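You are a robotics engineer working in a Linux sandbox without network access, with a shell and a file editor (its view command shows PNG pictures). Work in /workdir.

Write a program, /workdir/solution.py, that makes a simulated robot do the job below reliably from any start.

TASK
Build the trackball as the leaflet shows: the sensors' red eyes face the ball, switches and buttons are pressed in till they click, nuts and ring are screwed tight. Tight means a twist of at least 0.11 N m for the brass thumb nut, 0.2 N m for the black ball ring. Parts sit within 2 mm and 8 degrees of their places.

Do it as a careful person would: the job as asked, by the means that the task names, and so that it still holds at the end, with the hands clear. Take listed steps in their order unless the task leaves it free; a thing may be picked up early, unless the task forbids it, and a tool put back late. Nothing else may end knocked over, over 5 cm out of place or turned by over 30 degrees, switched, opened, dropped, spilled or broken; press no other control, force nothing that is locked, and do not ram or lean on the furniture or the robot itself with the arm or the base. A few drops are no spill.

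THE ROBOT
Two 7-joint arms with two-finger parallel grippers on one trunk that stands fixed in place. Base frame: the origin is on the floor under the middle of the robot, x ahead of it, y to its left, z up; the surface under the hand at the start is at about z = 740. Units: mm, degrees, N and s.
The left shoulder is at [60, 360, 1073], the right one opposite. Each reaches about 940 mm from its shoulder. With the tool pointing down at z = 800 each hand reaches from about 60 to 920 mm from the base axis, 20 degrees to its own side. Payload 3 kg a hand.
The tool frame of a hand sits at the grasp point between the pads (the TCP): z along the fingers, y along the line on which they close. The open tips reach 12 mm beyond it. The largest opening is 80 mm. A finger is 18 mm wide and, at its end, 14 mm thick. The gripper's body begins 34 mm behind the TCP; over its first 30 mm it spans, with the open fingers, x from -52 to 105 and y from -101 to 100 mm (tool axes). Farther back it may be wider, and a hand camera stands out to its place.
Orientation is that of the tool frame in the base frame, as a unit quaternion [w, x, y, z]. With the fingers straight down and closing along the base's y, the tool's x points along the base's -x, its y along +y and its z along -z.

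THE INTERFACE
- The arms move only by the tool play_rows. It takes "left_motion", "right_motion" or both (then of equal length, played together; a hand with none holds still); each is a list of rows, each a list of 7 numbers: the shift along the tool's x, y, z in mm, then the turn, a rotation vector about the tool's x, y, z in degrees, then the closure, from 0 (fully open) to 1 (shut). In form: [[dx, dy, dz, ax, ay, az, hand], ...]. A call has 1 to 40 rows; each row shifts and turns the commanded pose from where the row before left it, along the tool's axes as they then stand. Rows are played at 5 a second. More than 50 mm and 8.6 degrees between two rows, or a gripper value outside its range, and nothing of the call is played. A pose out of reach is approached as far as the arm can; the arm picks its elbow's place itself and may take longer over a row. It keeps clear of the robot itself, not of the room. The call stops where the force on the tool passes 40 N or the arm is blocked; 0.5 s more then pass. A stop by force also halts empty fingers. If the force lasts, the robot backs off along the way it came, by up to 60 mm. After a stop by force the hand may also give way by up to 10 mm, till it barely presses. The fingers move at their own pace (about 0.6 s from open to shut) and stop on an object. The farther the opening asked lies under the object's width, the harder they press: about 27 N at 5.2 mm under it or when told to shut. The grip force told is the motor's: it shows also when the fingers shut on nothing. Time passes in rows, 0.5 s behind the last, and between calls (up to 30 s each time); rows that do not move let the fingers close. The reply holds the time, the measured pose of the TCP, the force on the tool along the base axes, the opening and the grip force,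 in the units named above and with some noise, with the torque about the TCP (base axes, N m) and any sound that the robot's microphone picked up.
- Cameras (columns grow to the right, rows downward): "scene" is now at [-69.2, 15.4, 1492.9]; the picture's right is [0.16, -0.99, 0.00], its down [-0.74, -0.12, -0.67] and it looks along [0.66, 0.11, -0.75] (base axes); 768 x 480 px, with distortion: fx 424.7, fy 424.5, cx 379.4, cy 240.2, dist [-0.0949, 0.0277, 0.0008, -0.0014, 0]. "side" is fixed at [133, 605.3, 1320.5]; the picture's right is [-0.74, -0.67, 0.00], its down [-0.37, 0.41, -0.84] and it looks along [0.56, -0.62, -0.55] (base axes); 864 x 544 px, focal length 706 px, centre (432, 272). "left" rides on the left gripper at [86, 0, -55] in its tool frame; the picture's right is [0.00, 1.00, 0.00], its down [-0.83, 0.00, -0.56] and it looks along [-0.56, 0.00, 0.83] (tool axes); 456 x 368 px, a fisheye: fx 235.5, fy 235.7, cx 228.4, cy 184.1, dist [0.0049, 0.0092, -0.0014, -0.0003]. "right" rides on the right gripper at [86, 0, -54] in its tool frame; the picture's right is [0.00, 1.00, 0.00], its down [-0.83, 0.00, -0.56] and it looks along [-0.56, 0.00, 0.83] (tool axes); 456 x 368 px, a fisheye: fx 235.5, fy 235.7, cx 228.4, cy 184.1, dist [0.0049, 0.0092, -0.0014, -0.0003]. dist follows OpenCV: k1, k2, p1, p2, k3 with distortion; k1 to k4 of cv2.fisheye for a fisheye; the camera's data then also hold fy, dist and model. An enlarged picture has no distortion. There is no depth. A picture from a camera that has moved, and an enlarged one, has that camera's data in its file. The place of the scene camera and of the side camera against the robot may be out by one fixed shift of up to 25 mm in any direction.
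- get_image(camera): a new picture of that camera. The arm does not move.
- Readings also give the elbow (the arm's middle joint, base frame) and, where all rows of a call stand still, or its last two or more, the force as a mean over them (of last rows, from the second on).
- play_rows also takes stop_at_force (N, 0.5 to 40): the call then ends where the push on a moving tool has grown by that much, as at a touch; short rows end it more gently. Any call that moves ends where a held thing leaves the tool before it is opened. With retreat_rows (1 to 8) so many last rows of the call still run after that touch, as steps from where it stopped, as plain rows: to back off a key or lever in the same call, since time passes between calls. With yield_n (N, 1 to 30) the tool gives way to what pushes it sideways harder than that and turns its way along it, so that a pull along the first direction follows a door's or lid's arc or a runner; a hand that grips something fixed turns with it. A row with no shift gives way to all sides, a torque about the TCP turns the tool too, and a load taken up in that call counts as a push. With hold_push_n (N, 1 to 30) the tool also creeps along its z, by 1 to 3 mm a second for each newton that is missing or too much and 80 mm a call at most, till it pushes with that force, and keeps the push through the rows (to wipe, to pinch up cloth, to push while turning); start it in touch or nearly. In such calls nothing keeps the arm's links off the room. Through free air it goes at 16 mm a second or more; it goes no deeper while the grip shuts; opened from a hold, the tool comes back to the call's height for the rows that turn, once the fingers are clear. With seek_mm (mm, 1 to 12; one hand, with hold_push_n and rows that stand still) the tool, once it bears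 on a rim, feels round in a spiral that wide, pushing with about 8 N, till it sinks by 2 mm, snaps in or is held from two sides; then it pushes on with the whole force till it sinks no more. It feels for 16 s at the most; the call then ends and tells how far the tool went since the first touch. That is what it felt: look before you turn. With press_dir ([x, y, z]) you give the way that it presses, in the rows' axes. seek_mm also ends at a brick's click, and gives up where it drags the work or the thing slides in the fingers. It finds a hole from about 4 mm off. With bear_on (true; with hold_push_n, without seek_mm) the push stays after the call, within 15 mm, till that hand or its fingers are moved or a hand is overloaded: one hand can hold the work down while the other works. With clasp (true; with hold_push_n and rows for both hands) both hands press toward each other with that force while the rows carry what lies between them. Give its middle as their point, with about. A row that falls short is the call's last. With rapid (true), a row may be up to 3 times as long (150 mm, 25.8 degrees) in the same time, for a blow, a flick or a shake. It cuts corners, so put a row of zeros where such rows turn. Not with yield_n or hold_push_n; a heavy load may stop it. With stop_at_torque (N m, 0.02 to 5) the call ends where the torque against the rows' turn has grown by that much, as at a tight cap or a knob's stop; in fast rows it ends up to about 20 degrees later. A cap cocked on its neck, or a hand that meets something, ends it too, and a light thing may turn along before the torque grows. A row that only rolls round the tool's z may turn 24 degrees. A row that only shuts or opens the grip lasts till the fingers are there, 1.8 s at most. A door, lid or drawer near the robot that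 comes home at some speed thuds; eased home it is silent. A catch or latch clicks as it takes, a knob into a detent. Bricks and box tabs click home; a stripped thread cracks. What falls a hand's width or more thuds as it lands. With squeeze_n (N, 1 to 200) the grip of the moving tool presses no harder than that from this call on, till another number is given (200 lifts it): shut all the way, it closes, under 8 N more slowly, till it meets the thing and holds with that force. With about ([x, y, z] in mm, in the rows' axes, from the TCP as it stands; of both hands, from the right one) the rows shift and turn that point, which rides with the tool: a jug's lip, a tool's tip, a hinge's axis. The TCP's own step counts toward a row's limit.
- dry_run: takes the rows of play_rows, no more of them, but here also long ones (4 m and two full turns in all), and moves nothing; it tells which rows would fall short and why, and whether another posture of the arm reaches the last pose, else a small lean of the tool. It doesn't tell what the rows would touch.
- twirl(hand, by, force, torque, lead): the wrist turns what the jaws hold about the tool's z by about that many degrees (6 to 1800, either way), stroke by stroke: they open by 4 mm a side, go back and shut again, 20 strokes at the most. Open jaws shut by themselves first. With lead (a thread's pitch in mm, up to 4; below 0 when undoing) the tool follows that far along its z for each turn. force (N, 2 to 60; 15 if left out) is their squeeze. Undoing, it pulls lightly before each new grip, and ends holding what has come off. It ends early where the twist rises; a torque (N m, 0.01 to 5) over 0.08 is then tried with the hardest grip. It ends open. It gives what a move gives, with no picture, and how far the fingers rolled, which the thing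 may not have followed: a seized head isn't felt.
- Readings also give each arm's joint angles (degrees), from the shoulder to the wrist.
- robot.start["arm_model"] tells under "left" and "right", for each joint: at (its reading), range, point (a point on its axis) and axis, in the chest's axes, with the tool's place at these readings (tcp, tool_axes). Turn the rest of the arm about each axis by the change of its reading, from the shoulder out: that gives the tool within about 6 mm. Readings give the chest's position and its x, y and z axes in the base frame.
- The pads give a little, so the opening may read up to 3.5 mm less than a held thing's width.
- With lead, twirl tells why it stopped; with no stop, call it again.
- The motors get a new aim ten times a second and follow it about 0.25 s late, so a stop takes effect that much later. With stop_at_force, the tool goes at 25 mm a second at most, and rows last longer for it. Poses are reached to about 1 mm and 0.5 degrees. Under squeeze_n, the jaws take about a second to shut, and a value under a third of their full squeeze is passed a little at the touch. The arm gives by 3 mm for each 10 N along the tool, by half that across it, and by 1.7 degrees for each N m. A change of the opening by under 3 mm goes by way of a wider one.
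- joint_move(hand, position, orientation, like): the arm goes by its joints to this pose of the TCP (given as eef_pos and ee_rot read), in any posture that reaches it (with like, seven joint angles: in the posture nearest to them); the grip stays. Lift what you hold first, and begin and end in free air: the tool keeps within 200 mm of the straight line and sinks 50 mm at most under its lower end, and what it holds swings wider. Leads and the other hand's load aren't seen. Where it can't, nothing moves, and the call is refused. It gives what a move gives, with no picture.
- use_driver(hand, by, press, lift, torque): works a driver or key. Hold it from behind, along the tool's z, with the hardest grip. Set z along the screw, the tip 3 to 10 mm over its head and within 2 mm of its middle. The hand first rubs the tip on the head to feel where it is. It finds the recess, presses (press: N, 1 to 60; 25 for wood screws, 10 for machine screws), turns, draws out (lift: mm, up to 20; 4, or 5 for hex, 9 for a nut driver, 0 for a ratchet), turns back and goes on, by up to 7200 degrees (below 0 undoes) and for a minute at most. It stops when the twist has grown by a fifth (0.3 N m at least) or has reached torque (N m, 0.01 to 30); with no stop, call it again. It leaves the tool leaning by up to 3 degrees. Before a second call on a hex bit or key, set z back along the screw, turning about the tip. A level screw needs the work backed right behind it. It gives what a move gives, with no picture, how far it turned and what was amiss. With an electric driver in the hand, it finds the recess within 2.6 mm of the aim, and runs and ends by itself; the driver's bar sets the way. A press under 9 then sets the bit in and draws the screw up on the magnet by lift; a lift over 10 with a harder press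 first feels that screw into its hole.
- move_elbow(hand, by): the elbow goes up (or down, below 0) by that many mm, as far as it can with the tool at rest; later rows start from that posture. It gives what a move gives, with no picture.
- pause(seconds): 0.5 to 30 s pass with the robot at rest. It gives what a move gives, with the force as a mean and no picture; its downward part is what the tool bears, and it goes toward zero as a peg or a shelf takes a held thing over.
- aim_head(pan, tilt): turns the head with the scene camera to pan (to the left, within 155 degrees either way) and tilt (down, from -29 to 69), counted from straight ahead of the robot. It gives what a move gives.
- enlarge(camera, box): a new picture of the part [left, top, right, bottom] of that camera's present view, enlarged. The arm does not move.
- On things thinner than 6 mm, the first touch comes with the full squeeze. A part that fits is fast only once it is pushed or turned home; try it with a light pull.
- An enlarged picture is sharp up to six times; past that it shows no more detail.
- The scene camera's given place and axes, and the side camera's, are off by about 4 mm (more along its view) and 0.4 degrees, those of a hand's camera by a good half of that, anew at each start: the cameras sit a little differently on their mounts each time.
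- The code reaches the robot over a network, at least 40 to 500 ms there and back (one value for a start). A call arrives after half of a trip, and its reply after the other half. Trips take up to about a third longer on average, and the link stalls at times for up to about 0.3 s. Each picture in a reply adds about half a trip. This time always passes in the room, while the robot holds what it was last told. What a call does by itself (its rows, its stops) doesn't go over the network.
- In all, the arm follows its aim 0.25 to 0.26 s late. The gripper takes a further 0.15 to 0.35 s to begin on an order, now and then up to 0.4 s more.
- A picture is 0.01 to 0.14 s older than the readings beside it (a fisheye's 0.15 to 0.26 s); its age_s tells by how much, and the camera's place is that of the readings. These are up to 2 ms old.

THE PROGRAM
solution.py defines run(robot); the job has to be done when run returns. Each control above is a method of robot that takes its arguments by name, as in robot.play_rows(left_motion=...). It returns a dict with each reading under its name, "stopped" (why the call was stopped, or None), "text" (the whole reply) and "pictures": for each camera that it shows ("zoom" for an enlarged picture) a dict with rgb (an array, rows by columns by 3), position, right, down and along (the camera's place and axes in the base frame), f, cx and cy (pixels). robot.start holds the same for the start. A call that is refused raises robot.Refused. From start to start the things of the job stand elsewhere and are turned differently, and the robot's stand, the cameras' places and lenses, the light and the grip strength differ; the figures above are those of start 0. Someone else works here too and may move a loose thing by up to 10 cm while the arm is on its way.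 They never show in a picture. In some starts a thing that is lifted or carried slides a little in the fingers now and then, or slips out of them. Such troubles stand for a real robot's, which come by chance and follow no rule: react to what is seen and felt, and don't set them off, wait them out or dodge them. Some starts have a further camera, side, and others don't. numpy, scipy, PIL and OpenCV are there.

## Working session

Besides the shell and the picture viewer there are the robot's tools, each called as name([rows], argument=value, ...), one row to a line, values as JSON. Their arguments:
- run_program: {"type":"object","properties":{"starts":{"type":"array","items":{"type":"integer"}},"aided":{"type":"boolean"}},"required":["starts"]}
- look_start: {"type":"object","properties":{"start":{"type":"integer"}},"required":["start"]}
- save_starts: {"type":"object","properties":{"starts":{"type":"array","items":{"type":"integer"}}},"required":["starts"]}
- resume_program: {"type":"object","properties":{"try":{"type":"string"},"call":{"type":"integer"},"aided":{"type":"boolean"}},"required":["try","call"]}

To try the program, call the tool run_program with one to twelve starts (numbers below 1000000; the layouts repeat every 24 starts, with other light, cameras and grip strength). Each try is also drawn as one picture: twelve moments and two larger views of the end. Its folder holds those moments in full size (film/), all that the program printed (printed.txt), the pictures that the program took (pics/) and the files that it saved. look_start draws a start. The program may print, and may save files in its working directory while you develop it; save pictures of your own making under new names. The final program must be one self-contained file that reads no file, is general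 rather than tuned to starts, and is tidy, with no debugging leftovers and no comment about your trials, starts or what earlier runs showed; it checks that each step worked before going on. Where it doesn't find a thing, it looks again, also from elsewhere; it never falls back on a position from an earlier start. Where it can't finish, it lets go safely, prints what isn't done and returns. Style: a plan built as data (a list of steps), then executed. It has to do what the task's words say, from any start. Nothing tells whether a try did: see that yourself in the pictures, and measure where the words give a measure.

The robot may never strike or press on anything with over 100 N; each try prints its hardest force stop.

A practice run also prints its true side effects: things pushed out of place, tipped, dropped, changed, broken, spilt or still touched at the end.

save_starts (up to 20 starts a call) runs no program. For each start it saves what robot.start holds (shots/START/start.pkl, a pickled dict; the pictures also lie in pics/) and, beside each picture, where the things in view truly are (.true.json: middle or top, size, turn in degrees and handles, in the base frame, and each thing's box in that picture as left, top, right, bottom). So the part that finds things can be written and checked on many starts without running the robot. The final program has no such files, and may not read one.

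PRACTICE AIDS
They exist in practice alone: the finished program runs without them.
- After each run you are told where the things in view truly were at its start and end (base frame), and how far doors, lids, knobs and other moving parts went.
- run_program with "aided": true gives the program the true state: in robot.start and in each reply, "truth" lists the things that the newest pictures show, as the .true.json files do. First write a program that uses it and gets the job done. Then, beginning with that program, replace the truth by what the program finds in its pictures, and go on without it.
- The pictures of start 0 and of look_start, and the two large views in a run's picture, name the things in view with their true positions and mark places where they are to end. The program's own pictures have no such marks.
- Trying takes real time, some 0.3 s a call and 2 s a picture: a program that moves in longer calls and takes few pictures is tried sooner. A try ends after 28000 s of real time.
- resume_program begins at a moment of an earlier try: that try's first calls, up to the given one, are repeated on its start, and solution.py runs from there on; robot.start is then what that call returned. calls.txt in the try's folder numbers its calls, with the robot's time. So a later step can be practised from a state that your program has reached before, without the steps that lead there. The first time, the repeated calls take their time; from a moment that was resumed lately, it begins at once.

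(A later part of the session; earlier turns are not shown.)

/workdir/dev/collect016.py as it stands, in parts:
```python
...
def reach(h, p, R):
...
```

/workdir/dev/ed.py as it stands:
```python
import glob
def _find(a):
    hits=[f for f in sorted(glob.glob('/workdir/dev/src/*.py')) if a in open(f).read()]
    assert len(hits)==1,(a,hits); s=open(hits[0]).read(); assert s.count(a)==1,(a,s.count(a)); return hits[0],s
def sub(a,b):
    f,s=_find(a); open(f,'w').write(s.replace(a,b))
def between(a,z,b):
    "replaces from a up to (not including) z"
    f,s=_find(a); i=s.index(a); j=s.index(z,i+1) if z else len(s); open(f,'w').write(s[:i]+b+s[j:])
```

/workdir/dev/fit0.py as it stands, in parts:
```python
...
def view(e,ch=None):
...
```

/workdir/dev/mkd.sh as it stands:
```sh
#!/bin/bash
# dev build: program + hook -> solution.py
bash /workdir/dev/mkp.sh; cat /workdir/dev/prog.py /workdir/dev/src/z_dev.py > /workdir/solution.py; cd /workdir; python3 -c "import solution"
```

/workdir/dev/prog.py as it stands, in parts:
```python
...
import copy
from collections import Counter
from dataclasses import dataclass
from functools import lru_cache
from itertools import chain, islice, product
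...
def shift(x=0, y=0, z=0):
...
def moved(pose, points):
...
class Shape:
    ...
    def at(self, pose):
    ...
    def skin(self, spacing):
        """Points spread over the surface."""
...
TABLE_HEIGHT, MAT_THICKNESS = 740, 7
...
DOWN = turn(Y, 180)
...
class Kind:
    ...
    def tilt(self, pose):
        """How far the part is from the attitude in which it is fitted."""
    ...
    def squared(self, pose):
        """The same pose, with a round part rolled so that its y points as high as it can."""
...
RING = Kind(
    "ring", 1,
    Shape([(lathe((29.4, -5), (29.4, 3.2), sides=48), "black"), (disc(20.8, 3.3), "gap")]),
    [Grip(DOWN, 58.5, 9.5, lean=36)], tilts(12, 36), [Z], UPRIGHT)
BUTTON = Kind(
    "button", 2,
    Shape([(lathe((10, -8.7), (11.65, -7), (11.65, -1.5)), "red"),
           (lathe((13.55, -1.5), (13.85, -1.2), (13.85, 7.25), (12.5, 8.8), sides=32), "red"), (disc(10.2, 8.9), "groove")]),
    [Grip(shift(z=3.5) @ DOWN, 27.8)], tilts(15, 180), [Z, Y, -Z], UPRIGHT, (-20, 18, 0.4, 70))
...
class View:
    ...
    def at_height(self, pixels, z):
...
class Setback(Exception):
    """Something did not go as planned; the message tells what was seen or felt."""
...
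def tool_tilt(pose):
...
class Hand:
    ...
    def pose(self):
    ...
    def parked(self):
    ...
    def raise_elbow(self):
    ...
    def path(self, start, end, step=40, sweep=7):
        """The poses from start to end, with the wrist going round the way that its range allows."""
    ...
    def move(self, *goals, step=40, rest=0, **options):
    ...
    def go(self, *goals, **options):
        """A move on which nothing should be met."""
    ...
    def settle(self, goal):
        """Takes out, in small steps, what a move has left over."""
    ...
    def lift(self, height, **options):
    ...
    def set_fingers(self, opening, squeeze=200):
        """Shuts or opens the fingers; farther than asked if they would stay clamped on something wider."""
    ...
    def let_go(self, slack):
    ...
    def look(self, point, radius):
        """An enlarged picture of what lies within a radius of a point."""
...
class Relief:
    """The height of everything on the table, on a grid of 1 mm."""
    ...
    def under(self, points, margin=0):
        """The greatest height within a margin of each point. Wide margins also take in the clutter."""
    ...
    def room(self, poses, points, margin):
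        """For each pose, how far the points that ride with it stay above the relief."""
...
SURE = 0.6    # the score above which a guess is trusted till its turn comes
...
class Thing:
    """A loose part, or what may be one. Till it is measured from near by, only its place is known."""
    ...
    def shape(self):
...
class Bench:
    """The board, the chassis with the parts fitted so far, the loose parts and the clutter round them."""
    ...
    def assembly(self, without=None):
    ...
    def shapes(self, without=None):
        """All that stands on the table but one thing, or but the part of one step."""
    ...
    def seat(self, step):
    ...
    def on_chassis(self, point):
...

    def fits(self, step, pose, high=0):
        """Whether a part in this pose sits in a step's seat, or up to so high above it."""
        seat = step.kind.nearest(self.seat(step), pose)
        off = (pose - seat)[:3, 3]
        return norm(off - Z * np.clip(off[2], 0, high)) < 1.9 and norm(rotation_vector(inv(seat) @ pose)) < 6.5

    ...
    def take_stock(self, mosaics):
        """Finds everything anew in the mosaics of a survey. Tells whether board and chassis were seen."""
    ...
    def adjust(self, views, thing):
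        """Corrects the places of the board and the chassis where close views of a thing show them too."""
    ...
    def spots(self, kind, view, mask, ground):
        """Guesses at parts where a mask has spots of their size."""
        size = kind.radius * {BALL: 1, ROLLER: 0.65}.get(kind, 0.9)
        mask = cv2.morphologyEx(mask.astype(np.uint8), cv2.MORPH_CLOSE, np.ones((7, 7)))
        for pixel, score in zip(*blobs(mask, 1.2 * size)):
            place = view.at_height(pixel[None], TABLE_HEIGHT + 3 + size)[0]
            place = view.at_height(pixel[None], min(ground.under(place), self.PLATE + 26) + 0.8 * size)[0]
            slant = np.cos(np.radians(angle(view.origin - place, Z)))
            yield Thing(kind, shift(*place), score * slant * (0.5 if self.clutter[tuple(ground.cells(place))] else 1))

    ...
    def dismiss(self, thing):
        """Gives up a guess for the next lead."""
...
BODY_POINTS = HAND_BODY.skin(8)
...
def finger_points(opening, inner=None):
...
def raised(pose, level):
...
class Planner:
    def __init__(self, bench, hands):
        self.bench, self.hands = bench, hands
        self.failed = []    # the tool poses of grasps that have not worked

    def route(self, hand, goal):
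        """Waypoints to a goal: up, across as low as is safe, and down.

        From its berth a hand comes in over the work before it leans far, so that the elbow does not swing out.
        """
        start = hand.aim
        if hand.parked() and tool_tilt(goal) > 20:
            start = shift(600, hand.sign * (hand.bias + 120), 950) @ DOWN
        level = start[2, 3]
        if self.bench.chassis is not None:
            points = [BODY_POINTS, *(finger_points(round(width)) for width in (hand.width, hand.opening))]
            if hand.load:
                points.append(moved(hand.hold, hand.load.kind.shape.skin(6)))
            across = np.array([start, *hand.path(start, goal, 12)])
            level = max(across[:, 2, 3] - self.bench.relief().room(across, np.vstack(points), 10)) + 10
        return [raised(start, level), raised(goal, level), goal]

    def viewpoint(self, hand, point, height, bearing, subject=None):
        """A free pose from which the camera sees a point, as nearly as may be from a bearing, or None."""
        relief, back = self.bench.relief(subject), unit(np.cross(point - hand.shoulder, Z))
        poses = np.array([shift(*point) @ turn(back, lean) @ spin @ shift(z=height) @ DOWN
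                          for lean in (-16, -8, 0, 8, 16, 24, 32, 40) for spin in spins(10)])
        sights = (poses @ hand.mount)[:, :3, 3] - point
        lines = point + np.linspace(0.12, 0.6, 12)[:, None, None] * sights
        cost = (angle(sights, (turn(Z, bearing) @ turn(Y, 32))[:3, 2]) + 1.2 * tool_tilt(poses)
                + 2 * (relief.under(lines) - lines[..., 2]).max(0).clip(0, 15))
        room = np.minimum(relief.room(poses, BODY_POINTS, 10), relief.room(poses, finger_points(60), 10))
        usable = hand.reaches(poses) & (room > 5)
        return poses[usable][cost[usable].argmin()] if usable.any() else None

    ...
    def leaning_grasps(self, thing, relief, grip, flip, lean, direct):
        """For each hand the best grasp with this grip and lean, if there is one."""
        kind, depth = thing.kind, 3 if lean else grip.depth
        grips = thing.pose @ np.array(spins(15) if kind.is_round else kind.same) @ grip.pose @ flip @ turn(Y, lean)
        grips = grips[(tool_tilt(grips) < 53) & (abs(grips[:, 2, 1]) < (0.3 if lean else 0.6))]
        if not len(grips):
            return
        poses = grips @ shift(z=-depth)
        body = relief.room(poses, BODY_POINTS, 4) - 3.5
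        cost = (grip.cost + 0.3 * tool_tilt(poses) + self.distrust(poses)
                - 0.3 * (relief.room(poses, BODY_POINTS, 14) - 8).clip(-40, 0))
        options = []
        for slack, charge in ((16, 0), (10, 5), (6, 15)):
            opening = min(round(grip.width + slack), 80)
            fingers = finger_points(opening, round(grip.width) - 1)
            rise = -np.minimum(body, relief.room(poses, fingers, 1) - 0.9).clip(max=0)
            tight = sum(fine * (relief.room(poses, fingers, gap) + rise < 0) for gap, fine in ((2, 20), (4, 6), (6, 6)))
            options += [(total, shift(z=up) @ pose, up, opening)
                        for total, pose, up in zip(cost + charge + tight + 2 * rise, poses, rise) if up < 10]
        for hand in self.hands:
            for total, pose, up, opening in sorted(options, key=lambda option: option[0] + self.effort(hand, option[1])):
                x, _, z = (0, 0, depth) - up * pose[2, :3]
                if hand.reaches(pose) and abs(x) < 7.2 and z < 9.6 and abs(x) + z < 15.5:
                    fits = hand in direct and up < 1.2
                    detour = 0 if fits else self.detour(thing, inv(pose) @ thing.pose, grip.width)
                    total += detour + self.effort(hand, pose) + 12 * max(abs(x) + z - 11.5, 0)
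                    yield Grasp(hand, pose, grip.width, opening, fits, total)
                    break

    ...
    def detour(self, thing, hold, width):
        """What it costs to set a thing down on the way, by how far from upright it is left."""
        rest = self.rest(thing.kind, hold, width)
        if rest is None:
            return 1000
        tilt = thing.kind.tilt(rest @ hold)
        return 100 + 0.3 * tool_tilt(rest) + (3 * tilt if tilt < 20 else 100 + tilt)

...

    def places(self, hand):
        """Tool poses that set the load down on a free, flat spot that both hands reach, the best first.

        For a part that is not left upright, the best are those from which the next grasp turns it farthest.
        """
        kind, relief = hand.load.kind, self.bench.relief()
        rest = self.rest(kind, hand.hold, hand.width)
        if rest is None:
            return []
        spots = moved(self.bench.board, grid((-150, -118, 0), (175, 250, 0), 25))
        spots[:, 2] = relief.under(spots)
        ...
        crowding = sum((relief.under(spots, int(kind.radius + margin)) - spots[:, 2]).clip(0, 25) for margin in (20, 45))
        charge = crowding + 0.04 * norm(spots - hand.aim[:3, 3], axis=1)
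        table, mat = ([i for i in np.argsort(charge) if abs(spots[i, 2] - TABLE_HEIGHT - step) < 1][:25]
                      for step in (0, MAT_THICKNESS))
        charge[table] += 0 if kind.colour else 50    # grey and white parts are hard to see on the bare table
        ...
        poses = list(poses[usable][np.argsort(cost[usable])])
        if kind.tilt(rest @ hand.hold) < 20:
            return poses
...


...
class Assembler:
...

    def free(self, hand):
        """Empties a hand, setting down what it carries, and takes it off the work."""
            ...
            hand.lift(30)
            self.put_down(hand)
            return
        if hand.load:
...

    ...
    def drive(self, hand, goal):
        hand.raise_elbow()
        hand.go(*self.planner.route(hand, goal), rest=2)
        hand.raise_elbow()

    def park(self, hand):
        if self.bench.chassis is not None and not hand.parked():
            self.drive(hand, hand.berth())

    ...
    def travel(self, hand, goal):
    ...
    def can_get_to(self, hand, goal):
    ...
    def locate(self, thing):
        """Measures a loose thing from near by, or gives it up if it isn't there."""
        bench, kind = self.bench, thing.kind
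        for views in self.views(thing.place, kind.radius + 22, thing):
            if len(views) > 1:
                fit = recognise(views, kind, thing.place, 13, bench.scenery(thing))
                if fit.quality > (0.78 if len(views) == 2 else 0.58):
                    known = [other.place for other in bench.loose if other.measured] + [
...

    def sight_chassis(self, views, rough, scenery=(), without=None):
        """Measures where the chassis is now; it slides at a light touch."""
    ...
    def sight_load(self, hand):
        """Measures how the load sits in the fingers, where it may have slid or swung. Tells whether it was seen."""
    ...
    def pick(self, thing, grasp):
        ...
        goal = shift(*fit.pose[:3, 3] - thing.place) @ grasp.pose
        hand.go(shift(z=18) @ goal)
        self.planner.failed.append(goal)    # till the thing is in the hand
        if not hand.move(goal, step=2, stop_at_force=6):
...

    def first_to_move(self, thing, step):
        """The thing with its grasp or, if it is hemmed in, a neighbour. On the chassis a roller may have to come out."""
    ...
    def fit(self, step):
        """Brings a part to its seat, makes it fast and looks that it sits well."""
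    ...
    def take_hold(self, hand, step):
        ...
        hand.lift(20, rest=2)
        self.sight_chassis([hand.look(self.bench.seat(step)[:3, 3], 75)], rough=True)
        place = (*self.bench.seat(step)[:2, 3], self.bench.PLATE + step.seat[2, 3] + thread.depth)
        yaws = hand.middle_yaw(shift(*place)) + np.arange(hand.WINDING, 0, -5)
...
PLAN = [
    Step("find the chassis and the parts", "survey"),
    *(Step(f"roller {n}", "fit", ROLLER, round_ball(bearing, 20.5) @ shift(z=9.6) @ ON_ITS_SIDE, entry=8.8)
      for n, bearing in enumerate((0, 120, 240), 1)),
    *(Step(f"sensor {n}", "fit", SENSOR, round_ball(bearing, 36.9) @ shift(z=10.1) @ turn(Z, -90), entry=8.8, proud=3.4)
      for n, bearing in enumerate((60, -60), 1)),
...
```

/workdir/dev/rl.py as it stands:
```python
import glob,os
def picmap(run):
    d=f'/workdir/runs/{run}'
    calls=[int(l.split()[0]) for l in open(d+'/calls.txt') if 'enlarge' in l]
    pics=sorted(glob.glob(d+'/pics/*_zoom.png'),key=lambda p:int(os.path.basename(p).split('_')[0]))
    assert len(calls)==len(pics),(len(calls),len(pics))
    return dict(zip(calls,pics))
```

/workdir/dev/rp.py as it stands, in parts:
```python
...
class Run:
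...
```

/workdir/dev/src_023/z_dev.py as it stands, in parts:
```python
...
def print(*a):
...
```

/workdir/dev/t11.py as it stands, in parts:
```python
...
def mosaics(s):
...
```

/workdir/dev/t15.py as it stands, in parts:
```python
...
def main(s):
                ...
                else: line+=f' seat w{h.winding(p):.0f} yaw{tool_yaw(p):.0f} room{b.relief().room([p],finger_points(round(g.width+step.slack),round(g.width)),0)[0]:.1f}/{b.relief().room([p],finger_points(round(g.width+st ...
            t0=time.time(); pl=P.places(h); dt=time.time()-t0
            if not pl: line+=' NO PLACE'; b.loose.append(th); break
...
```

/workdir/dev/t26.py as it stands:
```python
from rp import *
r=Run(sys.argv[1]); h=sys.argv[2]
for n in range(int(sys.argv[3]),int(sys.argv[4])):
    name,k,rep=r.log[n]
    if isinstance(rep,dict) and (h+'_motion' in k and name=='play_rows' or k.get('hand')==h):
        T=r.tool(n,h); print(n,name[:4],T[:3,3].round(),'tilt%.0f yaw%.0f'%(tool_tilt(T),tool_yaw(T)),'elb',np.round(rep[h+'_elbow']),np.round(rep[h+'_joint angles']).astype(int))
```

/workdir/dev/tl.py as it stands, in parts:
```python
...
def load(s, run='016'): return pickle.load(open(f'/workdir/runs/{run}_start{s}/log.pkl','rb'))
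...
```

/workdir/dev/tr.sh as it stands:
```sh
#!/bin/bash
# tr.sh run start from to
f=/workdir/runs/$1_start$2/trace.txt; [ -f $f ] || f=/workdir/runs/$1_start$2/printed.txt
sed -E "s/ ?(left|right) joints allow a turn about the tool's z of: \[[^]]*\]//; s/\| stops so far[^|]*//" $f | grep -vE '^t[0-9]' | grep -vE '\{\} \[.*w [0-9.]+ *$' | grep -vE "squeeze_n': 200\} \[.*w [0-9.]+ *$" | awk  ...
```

```bash
cd /workdir/dev; ./tr.sh 024 57 80 125 260; python3 t26.py 024_start57 left 88 118
```

```text
[80 t120]   chassis q0.67 370 [683.07 120.16 759.26   0.02  -0.03   0.03]
[80 t120]   goal [698.39 102.67 776.09] tilt 0.4 off [-0.29 -0.27 15.21]
[81 t123]      l {'stop_at_force': 5} [698.2, 102.8, 781.6] F [0.0, 0.5, 0.4] Tz 0.01 w 8.9 stopped in row 7 (left hand): the force 
[82 t125]      l {'hold_push_n': 8, 'seek_mm': 2} [698.4, 103.3, 775.9] F [0.2, 1.1, 1.3] Tz -0.03 w 8.9 the left tool went since the first touch: [-0.1, 0.2, -5.4] | stopped in row 5 (left hand): it sank and bears again, or is held from two sides; the command
[85 t128]   chassis q0.70 500 [683.22 120.28 759.15   0.03  -0.07   0.05]
[85 t128]   sits roller 3 True q0.83 68 [ 0.16  0.41  0.01  0.14  0.24 -0.05]
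[85 t128] == fit sensor 1
[89 t140]   recognise sensor 2 q0.96 [784.18  18.15 757.9 ] tilt 1
[93 t150]   recognise cover 2 q0.31 [652.23 -21.97 776.1 ] tilt 2
[94 t150]   grasp left c110 [783.65  17.92 768.33] tilt12 wind-76 w18 op34 direct False
[98 t159]      l {'stop_at_force': 6} [784.3, 16.8, 769.2] F [1.1, 0.5, 2.8] Tz -0.03 w 34.1 
[99 t160]      l {'stop_at_force': 4} [783.4, 17.5, 769.0] F [2.6, -2.5, 4.7] Tz 0.0 w 33.7 
[102 t163]   load True q0.96 [-0.68  0.02  9.  ] w 17.1 tilt 1.5
[105 t168]      l {} [708.2, -6.7, 789.6] F [-1.0, 0.0, 2.7] Tz -0.01 w 18.0 stopped in row 3 (left hand): the force on the tool passed its limit at 40 N (the readings are from after the stop); the commanded pose is now the measured one
[105 t168] !! sensor 1: the left hand was stopped: stopped in row 3 (left hand): the force on the tool passed its limit at 40 N (the readings are from after the stop); the commanded pose is now the measured one
[105 t168] == recover sensor 1
[109 t172] !! sensor 1: the left hand fell short of its aim
[109 t172] == recover sensor 1
[113 t177]      l {} [705.5, -6.2, 788.5] F [-0.9, 0.2, 2.4] Tz 0.01 w 17.8 stopped in row 4 (left hand): the force on the tool passed its limit at 40 N (the readings are from after the stop); the commanded pose is now the measured one
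[113 t177] !! sensor 1: the left hand was stopped: stopped in row 4 (left hand): the force on the tool passed its limit at 40 N (the readings are from after the stop); the commanded pose is now the measured one
[113 t177] == recover sensor 1
[116 t180]      l {} [705.1, -5.7, 788.7] F [0.5, 0.2, 2.5] Tz 0.01 w 17.7 stopped in row 4 (left hand): the force on the tool passed its limit at 40 N (the readings are from after the stop); the commanded pose is now the measured one
[116 t180] !! sensor 1: the left hand was stopped: stopped in row 4 (left hand): the force on the tool passed its limit at 40 N (the readings are from after the stop); the commanded pose is now the measured one
[116 t180] == recover sensor 1
[119 t183]      l {} [705.7, -6.9, 788.6] F [-0.3, -1.2, 2.9] Tz -0.02 w 17.7 stopped in row 4 (left hand): the force on the tool passed its limit at 40 N (the readings are from after the stop); the commanded pose is now the measured one
[119 t183] !! sensor 1: the left hand was stopped: stopped in row 4 (left hand): the force on the tool passed its limit at 40 N (the readings are from after the stop); the commanded pose is now the measured one
[119 t183] == recover sensor 1
[122 t187]      l {} [705.4, -6.0, 788.4] F [-1.7, -0.6, 1.7] Tz 0.03 w 17.8 stopped in row 4 (left hand): the force on the tool passed its limit at 40 N (the readings are from after the stop); the commanded pose is now the measured one
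[122 t187] !! sensor 1: the left hand was stopped: stopped in row 4 (left hand): the force on the tool passed its limit at 40 N (the readings are from after the stop); the commanded pose is now the measured one
[122 t187] == recover sensor 1
[125 t190]      l {} [705.7, -3.9, 788.9] F [-0.6, 1.4, 2.0] Tz -0.03 w 17.7 stopped in row 4 (left hand): the force on the tool passed its limit at 40 N (the readings are from after the stop); the commanded pose is now the measured one
[125 t190] !! sensor 1: the left hand was stopped: stopped in row 4 (left hand): the force on the tool passed its limit at 40 N (the readings are from after the stop); the commanded pose is now the measured one
[125 t190] == recover sensor 1
88 play [774.  25. 841.] tilt8 yaw40 elb [ 338.  222. 1178.] [27 56 -3 67  4 48 63]
90 play [669. -32. 921.] tilt0 yaw20 elb [ 285.  218. 1260.] [32 40  1 82  0 58 53]
92 play [670. -32. 925.] tilt0 yaw-90 elb [ 307.  248. 1256.] [ 18  42  20  81 -15  60 -49]
95 play [783.  18. 800.] tilt12 yaw-147 elb [ 359.  240. 1128.] [  17   67   18   57  -33   55 -105]
97 play [783.  18. 787.] tilt12 yaw-147 elb [ 363.  240. 1118.] [  17   68   18   55  -33   54 -105]
98 play [784.  17. 769.] tilt12 yaw-147 elb [ 364.  237. 1100.] [  18   71   18   53  -33   54 -105]
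99 play [783.  18. 769.] tilt11 yaw-147 elb [ 362.  238. 1098.] [  18   72   18   52  -33   55 -106]
100 play [783.  18. 766.] tilt11 yaw-147 elb [ 362.  238. 1098.] [  18   72   18   52  -33   54 -106]
101 play [781.  18. 802.] tilt11 yaw-147 elb [ 361.  244. 1130.] [  17   67   18   56  -32   56 -105]
104 play [713.  -4. 792.] tilt14 yaw-120 elb [ 341.  228. 1173.] [ 21  58  15  72 -33  55 -70]
105 play [708.  -7. 790.] tilt13 yaw-120 elb [ 341.  228. 1173.] [ 21  58  16  72 -33  55 -70]
106 play [708.  -6. 818.] tilt13 yaw-120 elb [ 337.  232. 1188.] [ 20  55  16  74 -32  56 -71]
108 play [706.  -6. 788.] tilt13 yaw-120 elb [ 340.  229. 1176.] [ 21  58  16  73 -32  54 -70]
109 play [707.  -6. 788.] tilt13 yaw-120 elb [ 341.  227. 1170.] [ 21  59  16  72 -32  56 -71]
110 play [705.  -7. 801.] tilt13 yaw-120 elb [ 337.  229. 1179.] [ 21  57  16  73 -32  56 -71]
111 play [707.  -5. 818.] tilt13 yaw-120 elb [ 338.  230. 1192.] [ 21  55  16  74 -32  57 -71]
113 play [706.  -6. 788.] tilt13 yaw-120 elb [ 343.  225. 1173.] [ 21  58  15  72 -32  56 -71]
114 play [706.  -7. 817.] tilt13 yaw-120 elb [ 337.  227. 1186.] [ 21  55  16  73 -32  58 -72]
116 play [705.  -6. 789.] tilt13 yaw-120 elb [ 345.  226. 1174.] [ 21  58  15  72 -32  55 -71]
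117 play [705.  -5. 818.] tilt13 yaw-120 elb [ 336.  232. 1187.] [ 21  55  16  74 -32  57 -72]
```

```bash
cd /workdir/dev; ./tr.sh 024 52 50 135 200 | grep -v "stop_at_force': [64]}"; ./tr.sh 024 54 430 475 200
```

```text
[52 t77]   load True q0.83 [-0.37 -0.07  7.36] w 9.0 tilt 0.3
[55 t84] DROP roller speed 40 row 9 at [632.17  87.81 802.74]
[56 t84] !! roller 2: injected drop
[56 t84] == recover roller 2
[68 t95] stock True [633.4   20.13 759.41  -0.    -0.     0.11] [('cover', 530, -144, 0.83), ('ball', 489, 270, 0.98), ('ring', 774, -201, 0.58), ('button', 510, 69, 0.86), ('button', 783, 231, 0.8), 
[68 t95] seen roller [568.0, 138.0, 759.0] tilt 11
[68 t95] seen roller [632.0, 87.0, 754.0] tilt 14
[68 t95] == fit roller 2
[73 t114]   recognise roller 2 q0.92 [631.36  87.04 753.76] tilt 0
[74 t114]   grasp left c66 [631.36  87.04 759.64] tilt0 wind-19 w34 op43 direct False
[81 t126]   load True q0.85 [-0.07 -0.09  5.53] w 32.9 tilt 0.2
[86 t135]   put down [556.02 170.08 753.67]
[90 t143]   recognise roller 2 q0.87 [568.43 137.7  758.61] tilt 0
[91 t143]   grasp left c15 [568.43 137.69 765.61] tilt0 wind-21 w10 op26 direct True
[98 t156]   load True q0.81 [-0.16 -0.07  6.93] w 8.5 tilt 0.3
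[99 t159]   swivel left 98 tilt 0 bend 41
[100 t159]   load True q0.82 [-0.18 -0.08  6.94] w 8.5 tilt 0.1
[101 t159]   chassis q0.80 318 [633.16  20.33 759.17   0.03  -0.01   0.22]
[101 t159]   goal [649.01  38.18 775.73] tilt 0.2 off [-0.71  1.22 43.37]
[104 t162]   load True q0.84 [-0.19 -0.06  6.94] w 8.5 tilt 0.0
[105 t162]   chassis q0.74 338 [633.3   20.4  759.05   0.03  -0.01   0.2 ]
[105 t162]   goal [649.15  38.24 775.6 ] tilt 0.3 off [-0.35 -0.54 13.9 ]
[106 t165]      l {'stop_at_force': 5} [649.3, 37.2, 781.1] F [0.0, 0.4, -0.3] Tz 0.04 w 8.5 stopped in row 8 (left hand): the force 
[107 t167]      l {'hold_push_n': 8, 'seek_mm': 2} [648.7, 37.8, 775.3] F [0.1, -0.4, 0.5] Tz 0.0 w 8.5 the left tool went since the first touch: [-0.3, 0.7, -5.5] | stopped in row 5 (left hand): it s
[110 t170]   chassis q0.80 457 [633.24  20.59 759.1    0.03  -0.04   0.2 ]
[110 t170]   sits roller 2 True q0.90 69 [-0.03 -0.02 -0.01 -0.15  0.27 -0.05]
[110 t170] == fit roller 3
[114 t179]   recognise roller 2 q0.74 [555.94 170.41 753.81] tilt 0
[116 t183]   recognise roller 3 q0.78 [555.74 170.33 753.68] tilt 0
[117 t183]   grasp left c66 [555.74 170.33 759.57] tilt0 wind21 w34 op43 direct False
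[124 t195]   load True q0.81 [-0.28 -0.12  5.91] w 33.0 tilt 0.4
[129 t204]   put down [580.25 169.86 753.89]
[133 t211]   recognise roller 2 q0.91 [580.59 170.23 753.89] tilt 0
[134 t211]   grasp left c68 [580.59 170.23 759.79] tilt0 wind-25 w34 op43 direct False
[431 t903]      l {'stop_at_force': 6} [798.4, 85.3, 762.6] F [0.1, 0.1, 0.2] Tz -0.04 w 27.6 
[434 t907]   load True q0.91 [ 0.74 -0.03  6.52] w 16.9 tilt 0.3
[438 t916]     elbow {'hand': 'left', 'by': 150} [179.4, 169.2, 1308.5] left hand out of reach, approached as far as the arm can: row 1
[439 t919]      l {'stop_at_force': 4} [455.7, 70.8, 755.6] F [0.1, -0.4, -0.8] Tz -0.01 w 16.9 stopped in row 9 (left hand): the force 
[441 t922]   put down [456.06  71.31 749.07]
[445 t931]   recognise nut 2 q0.95 [457.04 -79.56 748.78] tilt 0
[446 t931]   grasp left c1 [457.02 -79.61 760.28] tilt0 wind-35 w18 op34 direct True
[450 t941]      l {'stop_at_force': 6} [456.6, -79.8, 760.2] F [-1.3, -1.2, -0.2] Tz 0.03 w 33.7 
[453 t945]   load True q0.95 [ 0.18 -0.04 11.23] w 16.5 tilt 0.8
[455 t953]   load True q0.95 [ 0.42 -0.09 11.11] w 16.5 tilt 0.2
[456 t953]   chassis q0.90 120 [632.95 -81.25 759.34   0.02   0.02   0.27]
[456 t953]   goal [698.89 -42.62 804.94] tilt 0.4 off [ 1.01 -0.18 43.96]
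[458 t958]      l {'stop_at_force': 6} [698.8, -43.0, 817.4] F [0.1, -0.2, 0.4] Tz -0.01 w 16.5 
[459 t958]   load True q0.95 [ 0.56 -0.07 10.96] w 16.5 tilt 0.2
[460 t958]   chassis q0.91 90 [633.   -81.3  759.4    0.01  -0.01   0.24]
[460 t958]   goal [699.01 -42.59 804.88] tilt 0.5 off [-0.21 -0.41 12.52]
[461 t961]      l {'stop_at_force': 5} [699.5, -42.6, 809.9] F [3.4, 0.5, 1.8] Tz 0.01 w 16.5 
[463 t967]      l {'stop_at_torque': 0.06, 'hold_push_n': 4} [699.2, -42.6, 808.8] F [-1.3, 1.8, 4.6] Tz 0.03 w 17.0 
[463 t967]   rolled 287 wind -150
[466 t971]   chassis q0.49 165 [634.27 -81.63 759.5   -0.    -0.01  -0.05]
[468 t978]      l {'stop_at_force': 8} [700.0, -44.5, 804.2] F [0.5, -0.4, 0.4] Tz 0.0 w 25.9 
[470 t984]      l {'stop_at_torque': 0.06, 'hold_push_n': 4} [701.4, -44.6, 803.3] F [2.0, 0.8, 3.4] Tz -0.02 w 17.2 
[470 t984]   rolled 300 wind -151
[473 t988] !! thumb nut 2: the chassis is not where it was
[473 t988] == recover thumb nut 2
```

```bash
cd /workdir/dev; f(){ ./tr.sh 024 $1 $2 $3 ${4:-170} | grep -v "stop_at_force': [64]}\|swivel\|elbow\|== rec"; }; f 50 745 900; echo; f 50 178 205; echo; f 55 300 335
```

```text
[745 t1370]      r {'stop_at_torque': 0.36, 'hold_push_n': 12} [657.7, 16.1, 799.3] F [0.2, -1.1, 0.2] Tz -0.12 w 57.1 stopped in row 6 (right hand): the torque grew by t
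[745 t1370]   rolled 50 wind 109
[747 t1372]      r {'stop_at_torque': 0.42, 'hold_push_n': 12} [657.9, 16.0, 799.2] F [0.5, -0.2, 0.4] Tz 0.06 w 57.1 stopped in row 4 (right hand): the torque grew by th
[747 t1372]   rolled 12 wind 104
[750 t1375]   chassis q0.77 481 [631.47  16.27 759.4    0.04  -0.02   0.19]
[750 t1375]   sits ball ring True q0.71 142 [-0.01  0.05  0.51  0.11  0.48 -0.  ]
[750 t1375] == fit button 1
[755 t1391]   recognise button 2 q0.97 [758.33  18.39 756.27] tilt 0
[756 t1391]   grasp left c2 [758.32  18.4  767.77] tilt0 wind79 w28 op44 direct True
[764 t1404]   load True q0.94 [-0.57 -0.21 11.97] w 26.5 tilt 0.8
[767 t1410] DROP button speed 40 row 2 at [705.14  27.03 827.57]
[767 t1410] !! button 1: injected drop
[777 t1419] stock True [631.33  14.06 759.38  -0.     0.     0.31] [('button', 577, 329, 0.95), ('button', 717, 6, 0.7)]
[777 t1419] seen button [576.0, 328.0, 749.0] tilt 0
[777 t1419] MISS button [700.0, 29.0, 794.0] tilt 0
[777 t1419] == fit button 1
[782 t1435]   recognise button 2 q0.63 [705.68   8.68 764.68] tilt 78
[784 t1439]   recognise button 3 q0.64 [705.12   8.24 766.48] tilt 48
[785 t1439]   grasp left c292 [723.28  10.15 773.92] tilt15 wind73 w21 op30 direct False
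[787 t1449] !! button 1: the left hand fell short of its aim
[799 t1459] stock True [631.32  15.38 759.38  -0.     0.     0.39] [('button', 577, 330, 0.84), ('button', 726, 13, 0.72)]
[799 t1459] seen button [576.0, 328.0, 749.0] tilt 0
[799 t1459] MISS button [696.0, 30.0, 799.0] tilt 71
[799 t1459] == fit button 1
[805 t1478]   recognise button 2 q0.00 [716.87  24.76 750.44] tilt 120
[809 t1486]   recognise button 2 q0.19 [709.48  61.16 770.52] tilt 51
[813 t1494]   recognise button 2 q0.00 [693.42   9.54 759.98] tilt 45
[817 t1504]   recognise button 2 q0.97 [575.78 327.82 749.15] tilt 0
[818 t1504]   grasp left c6 [575.8  327.8  760.65] tilt0 wind140 w28 op44 direct True
[826 t1518]   load True q0.80 [ 0.14 -0.22 11.47] w 26.6 tilt 0.7
[828 t1522]   load True q0.82 [ 0.14 -0.23 11.52] w 26.6 tilt 0.5
[829 t1522]   chassis q0.82 273 [631.64  16.39 759.29   0.02  -0.03   0.55]
[829 t1522]   goal [597.09  46.06 798.1 ] tilt 1.3 off [-0.69 -2.16 44.6 ]
[832 t1526]   load True q0.80 [ 0.08 -0.24 11.53] w 26.6 tilt 0.1
[833 t1526]   chassis q0.84 222 [631.68  15.84 759.38  -0.    -0.02   0.59]
[833 t1526]   goal [597.1   45.47 798.2 ] tilt 1.1 off [ 0.3   0.63 10.6 ]
[834 t1530]      l {'stop_at_force': 5} [597.4, 45.9, 798.3] F [-0.4, -0.2, 2.1] Tz -0.01 w 26.6 
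[835 t1531]      l {'stop_at_force': 12} [597.2, 45.6, 797.3] F [-0.1, -0.3, 1.6] Tz 0.0 w 26.6 heard: snap | stopped in row 5 (left hand): the force 
[838 t1534]   chassis q0.87 330 [631.68  16.3  759.23   0.02  -0.03   0.66]
[838 t1534]   sits button 1 True q0.94 101 [-0.    0.24 -0.76  0.27  0.15  0.  ]
[838 t1534] == fit button 2
[838 t1534] !! button 2: no loose button is to be seen
[849 t1544] stock True [631.37  14.86 759.38  -0.     0.     0.32] [('button', 698, 29, 0.83)]
[849 t1544] == fit button 2
[854 t1561]   recognise button 2 q0.80 [695.14  30.34 798.56] tilt 68
[855 t1561]   grasp left c129 [712.08  27.55 802.71] tilt15 wind-123 w27 op36 direct False
[860 t1577] !! button 2: the fingers shut to 0.0 mm on the button
[873 t1593] stock True [630.01  16.48 759.38  -0.     0.     1.77] [('button', 728, -6, 0.69)]
[873 t1593] MISS button [700.0, 10.0, 799.0] tilt 71
[873 t1593] == fit button 2
[878 t1610]   recognise button 2 q0.15 [719.89 -10.48 757.85] tilt 91
[883 t1624]   recognise button 2 q0.12 [721.36  25.13 758.48] tilt 81
[887 t1632]   recognise button 2 q0.39 [698.6   15.92 805.29] tilt 71
[889 t1637]   recognise button 3 q0.55 [700.15  13.07 798.73] tilt 109
[889 t1637] !! button 2: no loose button is to be seen
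[899 t1647] stock True [629.98  16.52 759.38  -0.    -0.     1.86] [('button', 717, -24, 0.58)]
[899 t1647] MISS button [700.0, 10.0, 799.0] tilt 71
[899 t1647] == fit button 2

[187 t306] stock True [632.34  19.04 759.38   0.    -0.     0.26] [('cover', 527, -142, 0.85), ('ball', 705, 281, 0.91), ('ring', 720, -107, 0.92), ('button', 576, 330, 0
[187 t306] seen switch [762.0, 184.0, 755.0] tilt 0
[187 t306] seen switch [637.0, 83.0, 752.0] tilt 90
[187 t306] == fit switch 1
[192 t325]   recognise switch 2 q0.80 [636.23  83.09 752.52] tilt 91
[193 t325]   grasp left c265 [637.54  95.17 759.81] tilt0 wind-35 w19 op28 direct False
[198 t336] !! switch 1: the fingers shut to 0.0 mm on the switch

[307 t604] stock True [632.1  120.19 759.4   -0.    -0.     0.31] [('cover', 567, -7, 0.95), ('ball', 501, 426, 0.87), ('ring', 760, -68, 0.93), ('button', 501, 219, 1.01
[307 t604] seen switch [703.0, 142.0, 767.0] tilt 0
[307 t604] == fit switch 2
[314 t631]   recognise switch 2 q0.90 [702.99 142.26 767.24] tilt 1
[315 t631]   grasp left c75 [713.72 135.95 778.32] tilt0 wind49 w14 op23 direct False
[322 t648] !! switch 2: the fingers shut to 0.0 mm on the switch
```

```bash
cd /workdir/dev; grep -n 'grasp\|put down\|recognise\|!!' ../runs/024_start53/trace.txt | awk -F'[[ ]' '$2>660 && $2<900' | cut -d: -f2- | cut -c1-130
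```

```text
[708 t1277]   recognise nut 2 q0.97 [767.92  77.11 756.14] tilt 180
[709 t1277]   grasp left c389 [767.92  77.11 759.58] tilt0 wind65 w18 op34 direct False
[722 t1319]   put down [455.91  69.46 749.27]
[726 t1327]   recognise nut 2 q0.96 [456.41  69.45 749.26] tilt 180
[727 t1327]   grasp left c389 [456.4   69.45 752.69] tilt0 wind-15 w18 op34 direct False
[739 t1370]   put down [455.7  69.  749.3]
[743 t1378]   recognise nut 2 q0.97 [455.85  68.76 749.11] tilt 180
[744 t1378]   grasp left c389 [455.85  68.76 752.65] tilt0 wind103 w18 op34 direct False
[757 t1425]   put down [454.91  69.35 749.46]
[761 t1432]   recognise nut 2 q0.97 [454.89  69.62 748.87] tilt 179
[762 t1432]   grasp left c350 [454.12  67.52 753.85] tilt48 wind-29 w18 op34 direct False
[775 t1480]   put down [455.94  70.35 748.84]
[779 t1489]   recognise nut 2 q0.97 [456.1   70.55 749.18] tilt 180
[780 t1489]   grasp left c389 [456.1   70.55 752.53] tilt0 wind98 w18 op34 direct False
[793 t1538]   put down [455.72  69.94 749.12]
[797 t1545]   recognise nut 2 q0.97 [455.67  70.04 749.08] tilt 180
[798 t1545]   grasp left c389 [455.67  70.04 752.68] tilt0 wind-5 w18 op34 direct False
[809 t1564]   put down [456.14  70.93 749.22]
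[813 t1571]   recognise nut 2 q0.97 [456.26  70.86 749.24] tilt 180
[814 t1571]   grasp left c389 [456.26  70.86 752.59] tilt0 wind98 w18 op34 direct False
[826 t1616]   put down [454.14  69.56 749.43]
[826 t1616] !! thumb nut 3: the nut can't be brought into a grip that fits
[843 t1645]   recognise nut 2 q0.96 [454.24  69.32 749.07] tilt 180
[844 t1645]   grasp left c389 [454.23  69.32 752.7 ] tilt0 wind-6 w18 op34 direct False
[856 t1689]   put down [455.55  69.41 749.01]
[860 t1697]   recognise nut 2 q0.96 [455.11  69.05 748.8 ] tilt 179
[862 t1704]   grasp right c352 [453.1   70.04 753.67] tilt47 wind61 w18 op34 direct False
[876 t1744]   put down [406.16  69.89 750.39]
[880 t1753]   recognise nut 2 q0.97 [409.6   66.72 748.76] tilt 73
[881 t1753]   grasp right c126 [405.6   69.08 753.67] tilt25 wind-127 w18 op34 direct False
[894 t1776]   put down [404.7   70.53 749.8 ]
[898 t1785]   recognise nut 2 q0.94 [404.4   70.88 748.81] tilt 1
[899 t1785]   grasp right c1 [404.56  70.8  760.3 ] tilt1 wind10 w18 op34 direct True
```

```bash
cd /workdir/dev; cp -r src src_024; cat > e2.py <<'E'
from ed import *
sub('from collections import Counter\n','from collections import Counter\nfrom contextlib import contextmanager\n')
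# A1
sub('''        """Measures a loose thing from near by, or gives it up if it isn't there."""
        bench, kind = self.bench, thing.kind
''','''        """Measures a loose thing from near by, or gives it up. If it was surely there before, it has been moved."""
        bench, kind = self.bench, thing.kind
''')
between('''                if fit.quality > (0.78 if''','''    def sight_chassis''','''                if fit.quality > (0.78 if len(views) == 2 else 0.58) and bench.has_room(thing, fit.pose[:3, 3]):
                    thing.pose, thing.score, thing.measured = kind.squared(fit.pose), 1, True
                    bench.adjust(views, thing)
                    return
                if not 0.35 < fit.quality < 0.78:
                    break
        bench.dismiss(thing)
        if thing.score > SURE:
            raise Setback(f"a {kind.name} is not where it was seen")

''')
sub('''    def fits(self, step, pose, high=0):''','''    def has_room(self, thing, place):
        """Whether a thing can be at a place: not on the spot of one that is known, nor deep inside the work."""
        known = [other.place for other in self.loose if other.measured] + [
            self.seat(step)[:3, 3] for step in self.seated if step.kind is thing.kind]
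        floor = Relief([self.assembly().at(self.chassis)]).under(place) - 0.7 * thing.kind.radius
        return place[2] > floor and all(norm(other - place) > 6 for other in known)

    def fits(self, step, pose, high=0):''')
# A2, A3
between('''        """Waypoints to a goal: up, across''','''    def viewpoint''','''        """Waypoints to a goal: up, across, and down. The way across clears any loose part, seen or not.

        From its berth a hand comes in over the work before it leans far, so that the elbow does not swing out.
        """
        start = hand.aim
        if hand.parked() and tool_tilt(goal) > 20:
            start = shift(600, hand.sign * (hand.bias + 120), 950) @ DOWN
        level = start[2, 3]
        if self.bench.chassis is not None:
            points = [BODY_POINTS, *(finger_points(round(width)) for width in (hand.width, hand.opening))]
            if hand.load:
                points.append(moved(hand.hold, hand.load.kind.shape.skin(6)))
            across = np.array([start, *hand.path(start, goal, 12)])
            relief = Relief(self.bench.shapes(), np.maximum(self.bench.clutter, TABLE_HEIGHT + 48))
            level = max(across[:, 2, 3] - relief.room(across, np.vstack(points), 10)) + 10
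        return [raised(start, level), raised(goal, level), goal]

''')
sub('''        hand.raise_elbow()
        hand.go(*self.planner.route(hand, goal), rest=2)
        hand.raise_elbow()
''','''        hand.raise_elbow()
        up, across, _ = self.planner.route(hand, goal)
        hand.go(up, across, rest=2)
        if across[2, 3] > goal[2, 3]:
            hand.go(goal, step=5, rest=2, stop_at_force=6)
        hand.raise_elbow()
''')
sub('''        self.failed = []    # the tool poses of grasps that have not worked
''','''        self.failed = []    # tool poses at which taking or leaving a thing has not worked

    @contextmanager
    def trying(self, pose):
        """Notes a tool pose as one to avoid if what is done there fails."""
        self.failed.append(pose)
        yield
        self.failed.pop()
''')
between('''        hand.go(shift(z=18) @ goal)
''','''    def first_to_move''','''        with self.planner.trying(goal):
            hand.go(shift(z=18) @ goal, step=5, stop_at_force=6)
            if not hand.move(goal, step=2, stop_at_force=6):
                hand.settle(goal)
            if hand.pose[2, 3] > goal[2, 3] + 3:
                raise Setback(f"the hand met something {hand.pose[2, 3] - goal[2, 3]:.0f} mm above the {kind.name}")
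            hand.set_fingers(0)
            if hand.width < 3 or (grasp.direct and abs(hand.width + 1 - grasp.width) > 3):
                raise Setback(f"the fingers shut to {hand.width:.1f} mm on the {kind.name}")
            hold = inv(hand.pose) @ fit.pose
            hold[1, 3] = (inv(grasp.pose) @ thing.pose)[1, 3]
            if self.bench.on_chassis(thing.place):
                if hand.move(shift(z=8) @ hand.aim, step=1.5, stop_at_force=3.5) and hand.width > 3:
                    raise Setback(f"the {kind.name} sticks on the chassis")
        self.bench.loose.remove(thing)
        hand.load, hand.hold = thing, hold
        hand.lift(35, rest=2)
        return self.sight_load(hand)

    def put_down(self, hand, step):
        """Sets the load down on a free spot or, for want of one, where it was taken."""
        thing = hand.load
        place = next((pose for pose in self.planner.places(hand, step)[:25] if self.can_get_to(hand, pose)),
                     thing.pose @ inv(hand.hold))
        with self.planner.trying(place):
            self.travel(hand, shift(z=14) @ place)
        hand.move(shift(z=-2) @ place, step=2, stop_at_force=4)
        thing.pose, thing.measured = hand.pose @ hand.hold, False
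        self.bench.loose.append(thing)
        hand.let_go(12)
        hand.lift(45)

''')
sub('''            self.put_down(hand)
        raise Setback(f"the {step.kind.name} can't be brought''','''            self.put_down(hand, step)
        raise Setback(f"the {step.kind.name} can't be brought''')
sub('''            self.put_down(hand)
            return''','''            self.put_down(hand, step)
            return''')
sub('''    def free(self, hand):''','''    def free(self, hand, step=None):''')
sub('''        for hand in self.hands:
            self.free(hand)
        if self.bench''','''        for hand in self.hands:
            self.free(hand, step)
        if self.bench''')
sub('''    def places(self, hand):
        """Tool poses that set the load down on a free, flat spot that both hands reach, the best first.

        For a part that is not left upright, the best are those from which the next grasp turns it farthest.
        """
''','''    def places(self, hand, step):
        """Tool poses that set the load down on a free, flat spot that both hands reach.

        First come those from which the next grasp does the most for the step.
        """
''')
sub('''        charge = crowding + 0.04 * norm(spots - hand.aim[:3, 3], axis=1)
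''','''        charge = (crowding + 0.04 * norm(spots - hand.aim[:3, 3], axis=1)
                  + sum(100 * (norm(spots - other[:3, 3], axis=1) < 70) for other in self.failed))
''')
sub('''        table, mat = ([i for i in np.argsort(charge) if abs(spots[i, 2] - TABLE_HEIGHT - step) < 1][:25]
                      for step in (0, MAT_THICKNESS))''','''        table, mat = ([i for i in np.argsort(charge) if abs(spots[i, 2] - TABLE_HEIGHT - height) < 1][:25]
                      for height in (0, MAT_THICKNESS))''')
between('''        if kind.tilt(rest @ hand.hold) < 20:''',None,'''
        def prospect(pose):
            grasps = self.grasps(Thing(kind, pose @ hand.hold, measured=True), step)
            return grasps[0].cost // 25 if grasps else np.inf

        return sorted(poses[::len(poses) // 20 + 1], key=prospect) if poses and prospect(poses[0]) else poses
''')
sub('(3 * tilt if tilt < 20 else 100 + tilt)','(3 * tilt if tilt < 20 else 50 + 1.5 * tilt)')
# C
sub('''        self.sight_chassis([hand.look(self.bench.seat(step)[:3, 3], 75)], rough=True)
        place = (''','''        if step.kind is RING:    # its twist can turn the chassis, and the fingers have to pass between the nuts
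            self.sight_chassis([hand.look(self.bench.seat(step)[:3, 3], 75)], rough=True)
        place = (''')
# F
between('''            place = view.at_height(pixel[None], TABLE_HEIGHT + 3 + size)[0]''','''            slant = ''','''            sight = view.at_height(pixel[None], np.arange(self.PLATE + 26, TABLE_HEIGHT - 2, -1)[:, None] + 0.8 * size)
            place = sight[np.argmax(sight[:, 2] - 0.8 * size <= ground.under(sight))]
''')
E
python3 e2.py; sed -i 's/lambda r, a, h: note(.  put down/lambda r, a, h, s: note('"'"'  put down/' src/z_dev.py; grep -n 'put down' src/z_dev.py; sed -i 's/P.places(h)/P.places(h,step)/' t15.py; bash mkp.sh; grep -n "def spots" -A14 prog.py
```

```text
53:spy(Assembler, 'put_down', lambda r, a, h, s: note('  put down', a.bench.loose[-1].place))
1040:    def spots(self, kind, view, mask, ground):
1041-        """Guesses at parts where a mask has spots of their size."""
1042-        size = kind.radius * {BALL: 1, ROLLER: 0.65}.get(kind, 0.9)
1043-        mask = cv2.morphologyEx(mask.astype(np.uint8), cv2.MORPH_CLOSE, np.ones((7, 7)))
1044-        for pixel, score in zip(*blobs(mask, 1.2 * size)):
1045-            sight = view.at_height(pixel[None], np.arange(self.PLATE + 26, TABLE_HEIGHT - 2, -1)[:, None] + 0.8 * size)
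1046-            place = sight[np.argmax(sight[:, 2] - 0.8 * size <= ground.under(sight))]
1047-            slant = np.cos(np.radians(angle(view.origin - place, Z)))
1048-            yield Thing(kind, shift(*place), score * slant * (0.5 if self.clutter[tuple(ground.cells(place))] else 1))
1049-
1050-    def outlines(self, kind, views, ground, centres):
1051-        """Guesses at parts where their outline shows about some of these places."""
1052-        found, step = [], norm(centres[1] - centres[0])
1053-        centres[:, 2] = ground.under(centres) - moved(kind.attitudes[0], kind.shape.points)[:, 2].min()
1054-        free = (centres[:, 2] < self.PLATE + 40) & (self.clutter[tuple(ground.cells(centres).T)] == 0)
```

```bash
cd /workdir/dev; python3 t41.py $(cd ../runs; ls -d 024_start*) | cut -c1-220; python3 t15.py 1 2 5 | grep -e '->\|NO ' | cut -c1-250; cat > t50.py <<'E'
from rp import *
r=Run('024_start50'); b=Bench(); b.board=shift(732,138,747); b.chassis=shift(631,15,759.4)
b.seated={s:s.seat for s in PLAN if s.action=='fit' and s.kind is not BUTTON}
for n in (777,799,873,899):
    b.take_stock(r.mosaics(n)); print(n,[(t.place.round(),round(t.score,2)) for t in b.loose+b.leads])
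E
python3 t50.py
```

```text
024_start48 12 True 17.8s [730.7  137.86  -0.12] [632.87  17.57  -0.09] 16 [] []
024_start49 12 True 18.0s [730.14 138.38   0.12] [632.5   20.73   0.08] 16 [] []
024_start50 13 True 17.8s [732.65 140.21   0.28] [633.22  18.71   0.26] 16 [] []
024_start51 13 True 18.2s [731.38  38.59   0.16] [632.03 -79.45  -0.02] 16 [] []
024_start52 12 True 17.5s [731.48 137.52   0.11] [633.18  20.28   0.08] 16 [] []
024_start53 12 True 16.4s [731.95  38.21  -0.03] [634.05 -79.93  -0.06] 16 [] []
024_start54 12 True 18.5s [731.53  39.48   0.16] [631.86 -80.52   0.06] 16 [] []
024_start55 12 True 18.0s [732.05 237.57  -0.27] [632.58 120.    -0.21] 16 [] []
024_start56 12 True 18.2s [729.26  36.76  -0.19] [633.21 -81.44  -0.17] 16 [] []
024_start57 12 True 19.7s [781.33 237.23   0.13] [682.56 119.65  -0.03] 16 [] []
024_start58 12 True 18.0s [731.82  40.13   0.12] [633.33 -77.36   0.17] 16 [] []
024_start59 12 True 15.7s [730.67  38.92   0.24] [633.55 -78.65   0.21] 16 [] []
button 1     [508.  22. 753.] tilt 51 | r c118 tilt21 w91 op44 - 1.0s -> [432.  44. 749.] tool30 part0 2.3s | r c0 tilt0 w118 op44 D 1.1s seat w143 yaw-135 room2.8/2.7
switch 2     [762. 184. 755.] tilt 1 | l c107 tilt1 w85 op36 - 1.7s -> [457. 170. 748.] tool0 part0 3.2s | l c14 tilt0 w-4 op26 D 2.4s seat w-10 yaw-90 room3.0/3.0
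thumb nut 1  [490.  -9. 749.] tilt 90 | l c167 tilt30 w75 op34 - 0.9s -> [433. -30. 750.] tool48 part12 2.5s | l c0 tilt0 w76 op34 D 1.6s seat w139 yaw60 room13.1/12.6
roller 1     [664.  38. 759.] tilt 0 | l c126 tilt15 w-17 op26 - 0.4s -> [605.  -3. 754.] tool0 part0 1.3s | l c1 tilt0 w-11 op26 D 0.4s seat w-10 yaw-90 room5.0/5.0
roller 2     [616.  38. 759.] tilt 0 | l c123 tilt15 w-15 op26 - 0.4s -> [605.  -3. 754.] tool0 part0 1.2s | l c1 tilt0 w-11 op26 D 0.4s seat w-69 yaw-150 room5.0/5.0
sensor 1     [805. -47. 757.] tilt 1 | l c144 tilt31 w47 op18 - 1.2s -> [455. -54. 750.] tool30 part0 2.8s | l c2 tilt0 w46 op34 D 2.0s seat w138 yaw60 room5.3/2.6
sensor 2     [ 806. -150.  757.] tilt 0 | r c131 tilt24 w-38 op34 - 1.3s -> [ 456. -129.  750.] tool24 part0 2.8s | r c0 tilt0 w-135 op34 D 1.7s seat w-127 yaw-60 room5.3/2.6
777 [(array([577., 329., 751.]), np.float64(0.95)), (array([704.,  26., 796.]), np.float64(0.7)), (array([860., 373., 751.]), np.float64(0.6))]
799 [(array([577., 330., 751.]), np.float64(0.84)), (array([701.,  29., 796.]), np.float64(0.72))]
873 [(array([602.,  49., 796.]), np.float64(0.76)), (array([703.,  12., 796.]), np.float64(0.69)), (array([577., 330., 751.]), 0.55), (array([701.,  29., 796.]), 0.55)]
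899 [(array([599.,  45., 796.]), np.float64(0.6)), (array([703.,  14., 796.]), np.float64(0.58)), (array([860., 370., 751.]), np.float64(0.58))]
```

```bash
cd /workdir/dev; bash mkd.sh
```

```text
(no output)
```

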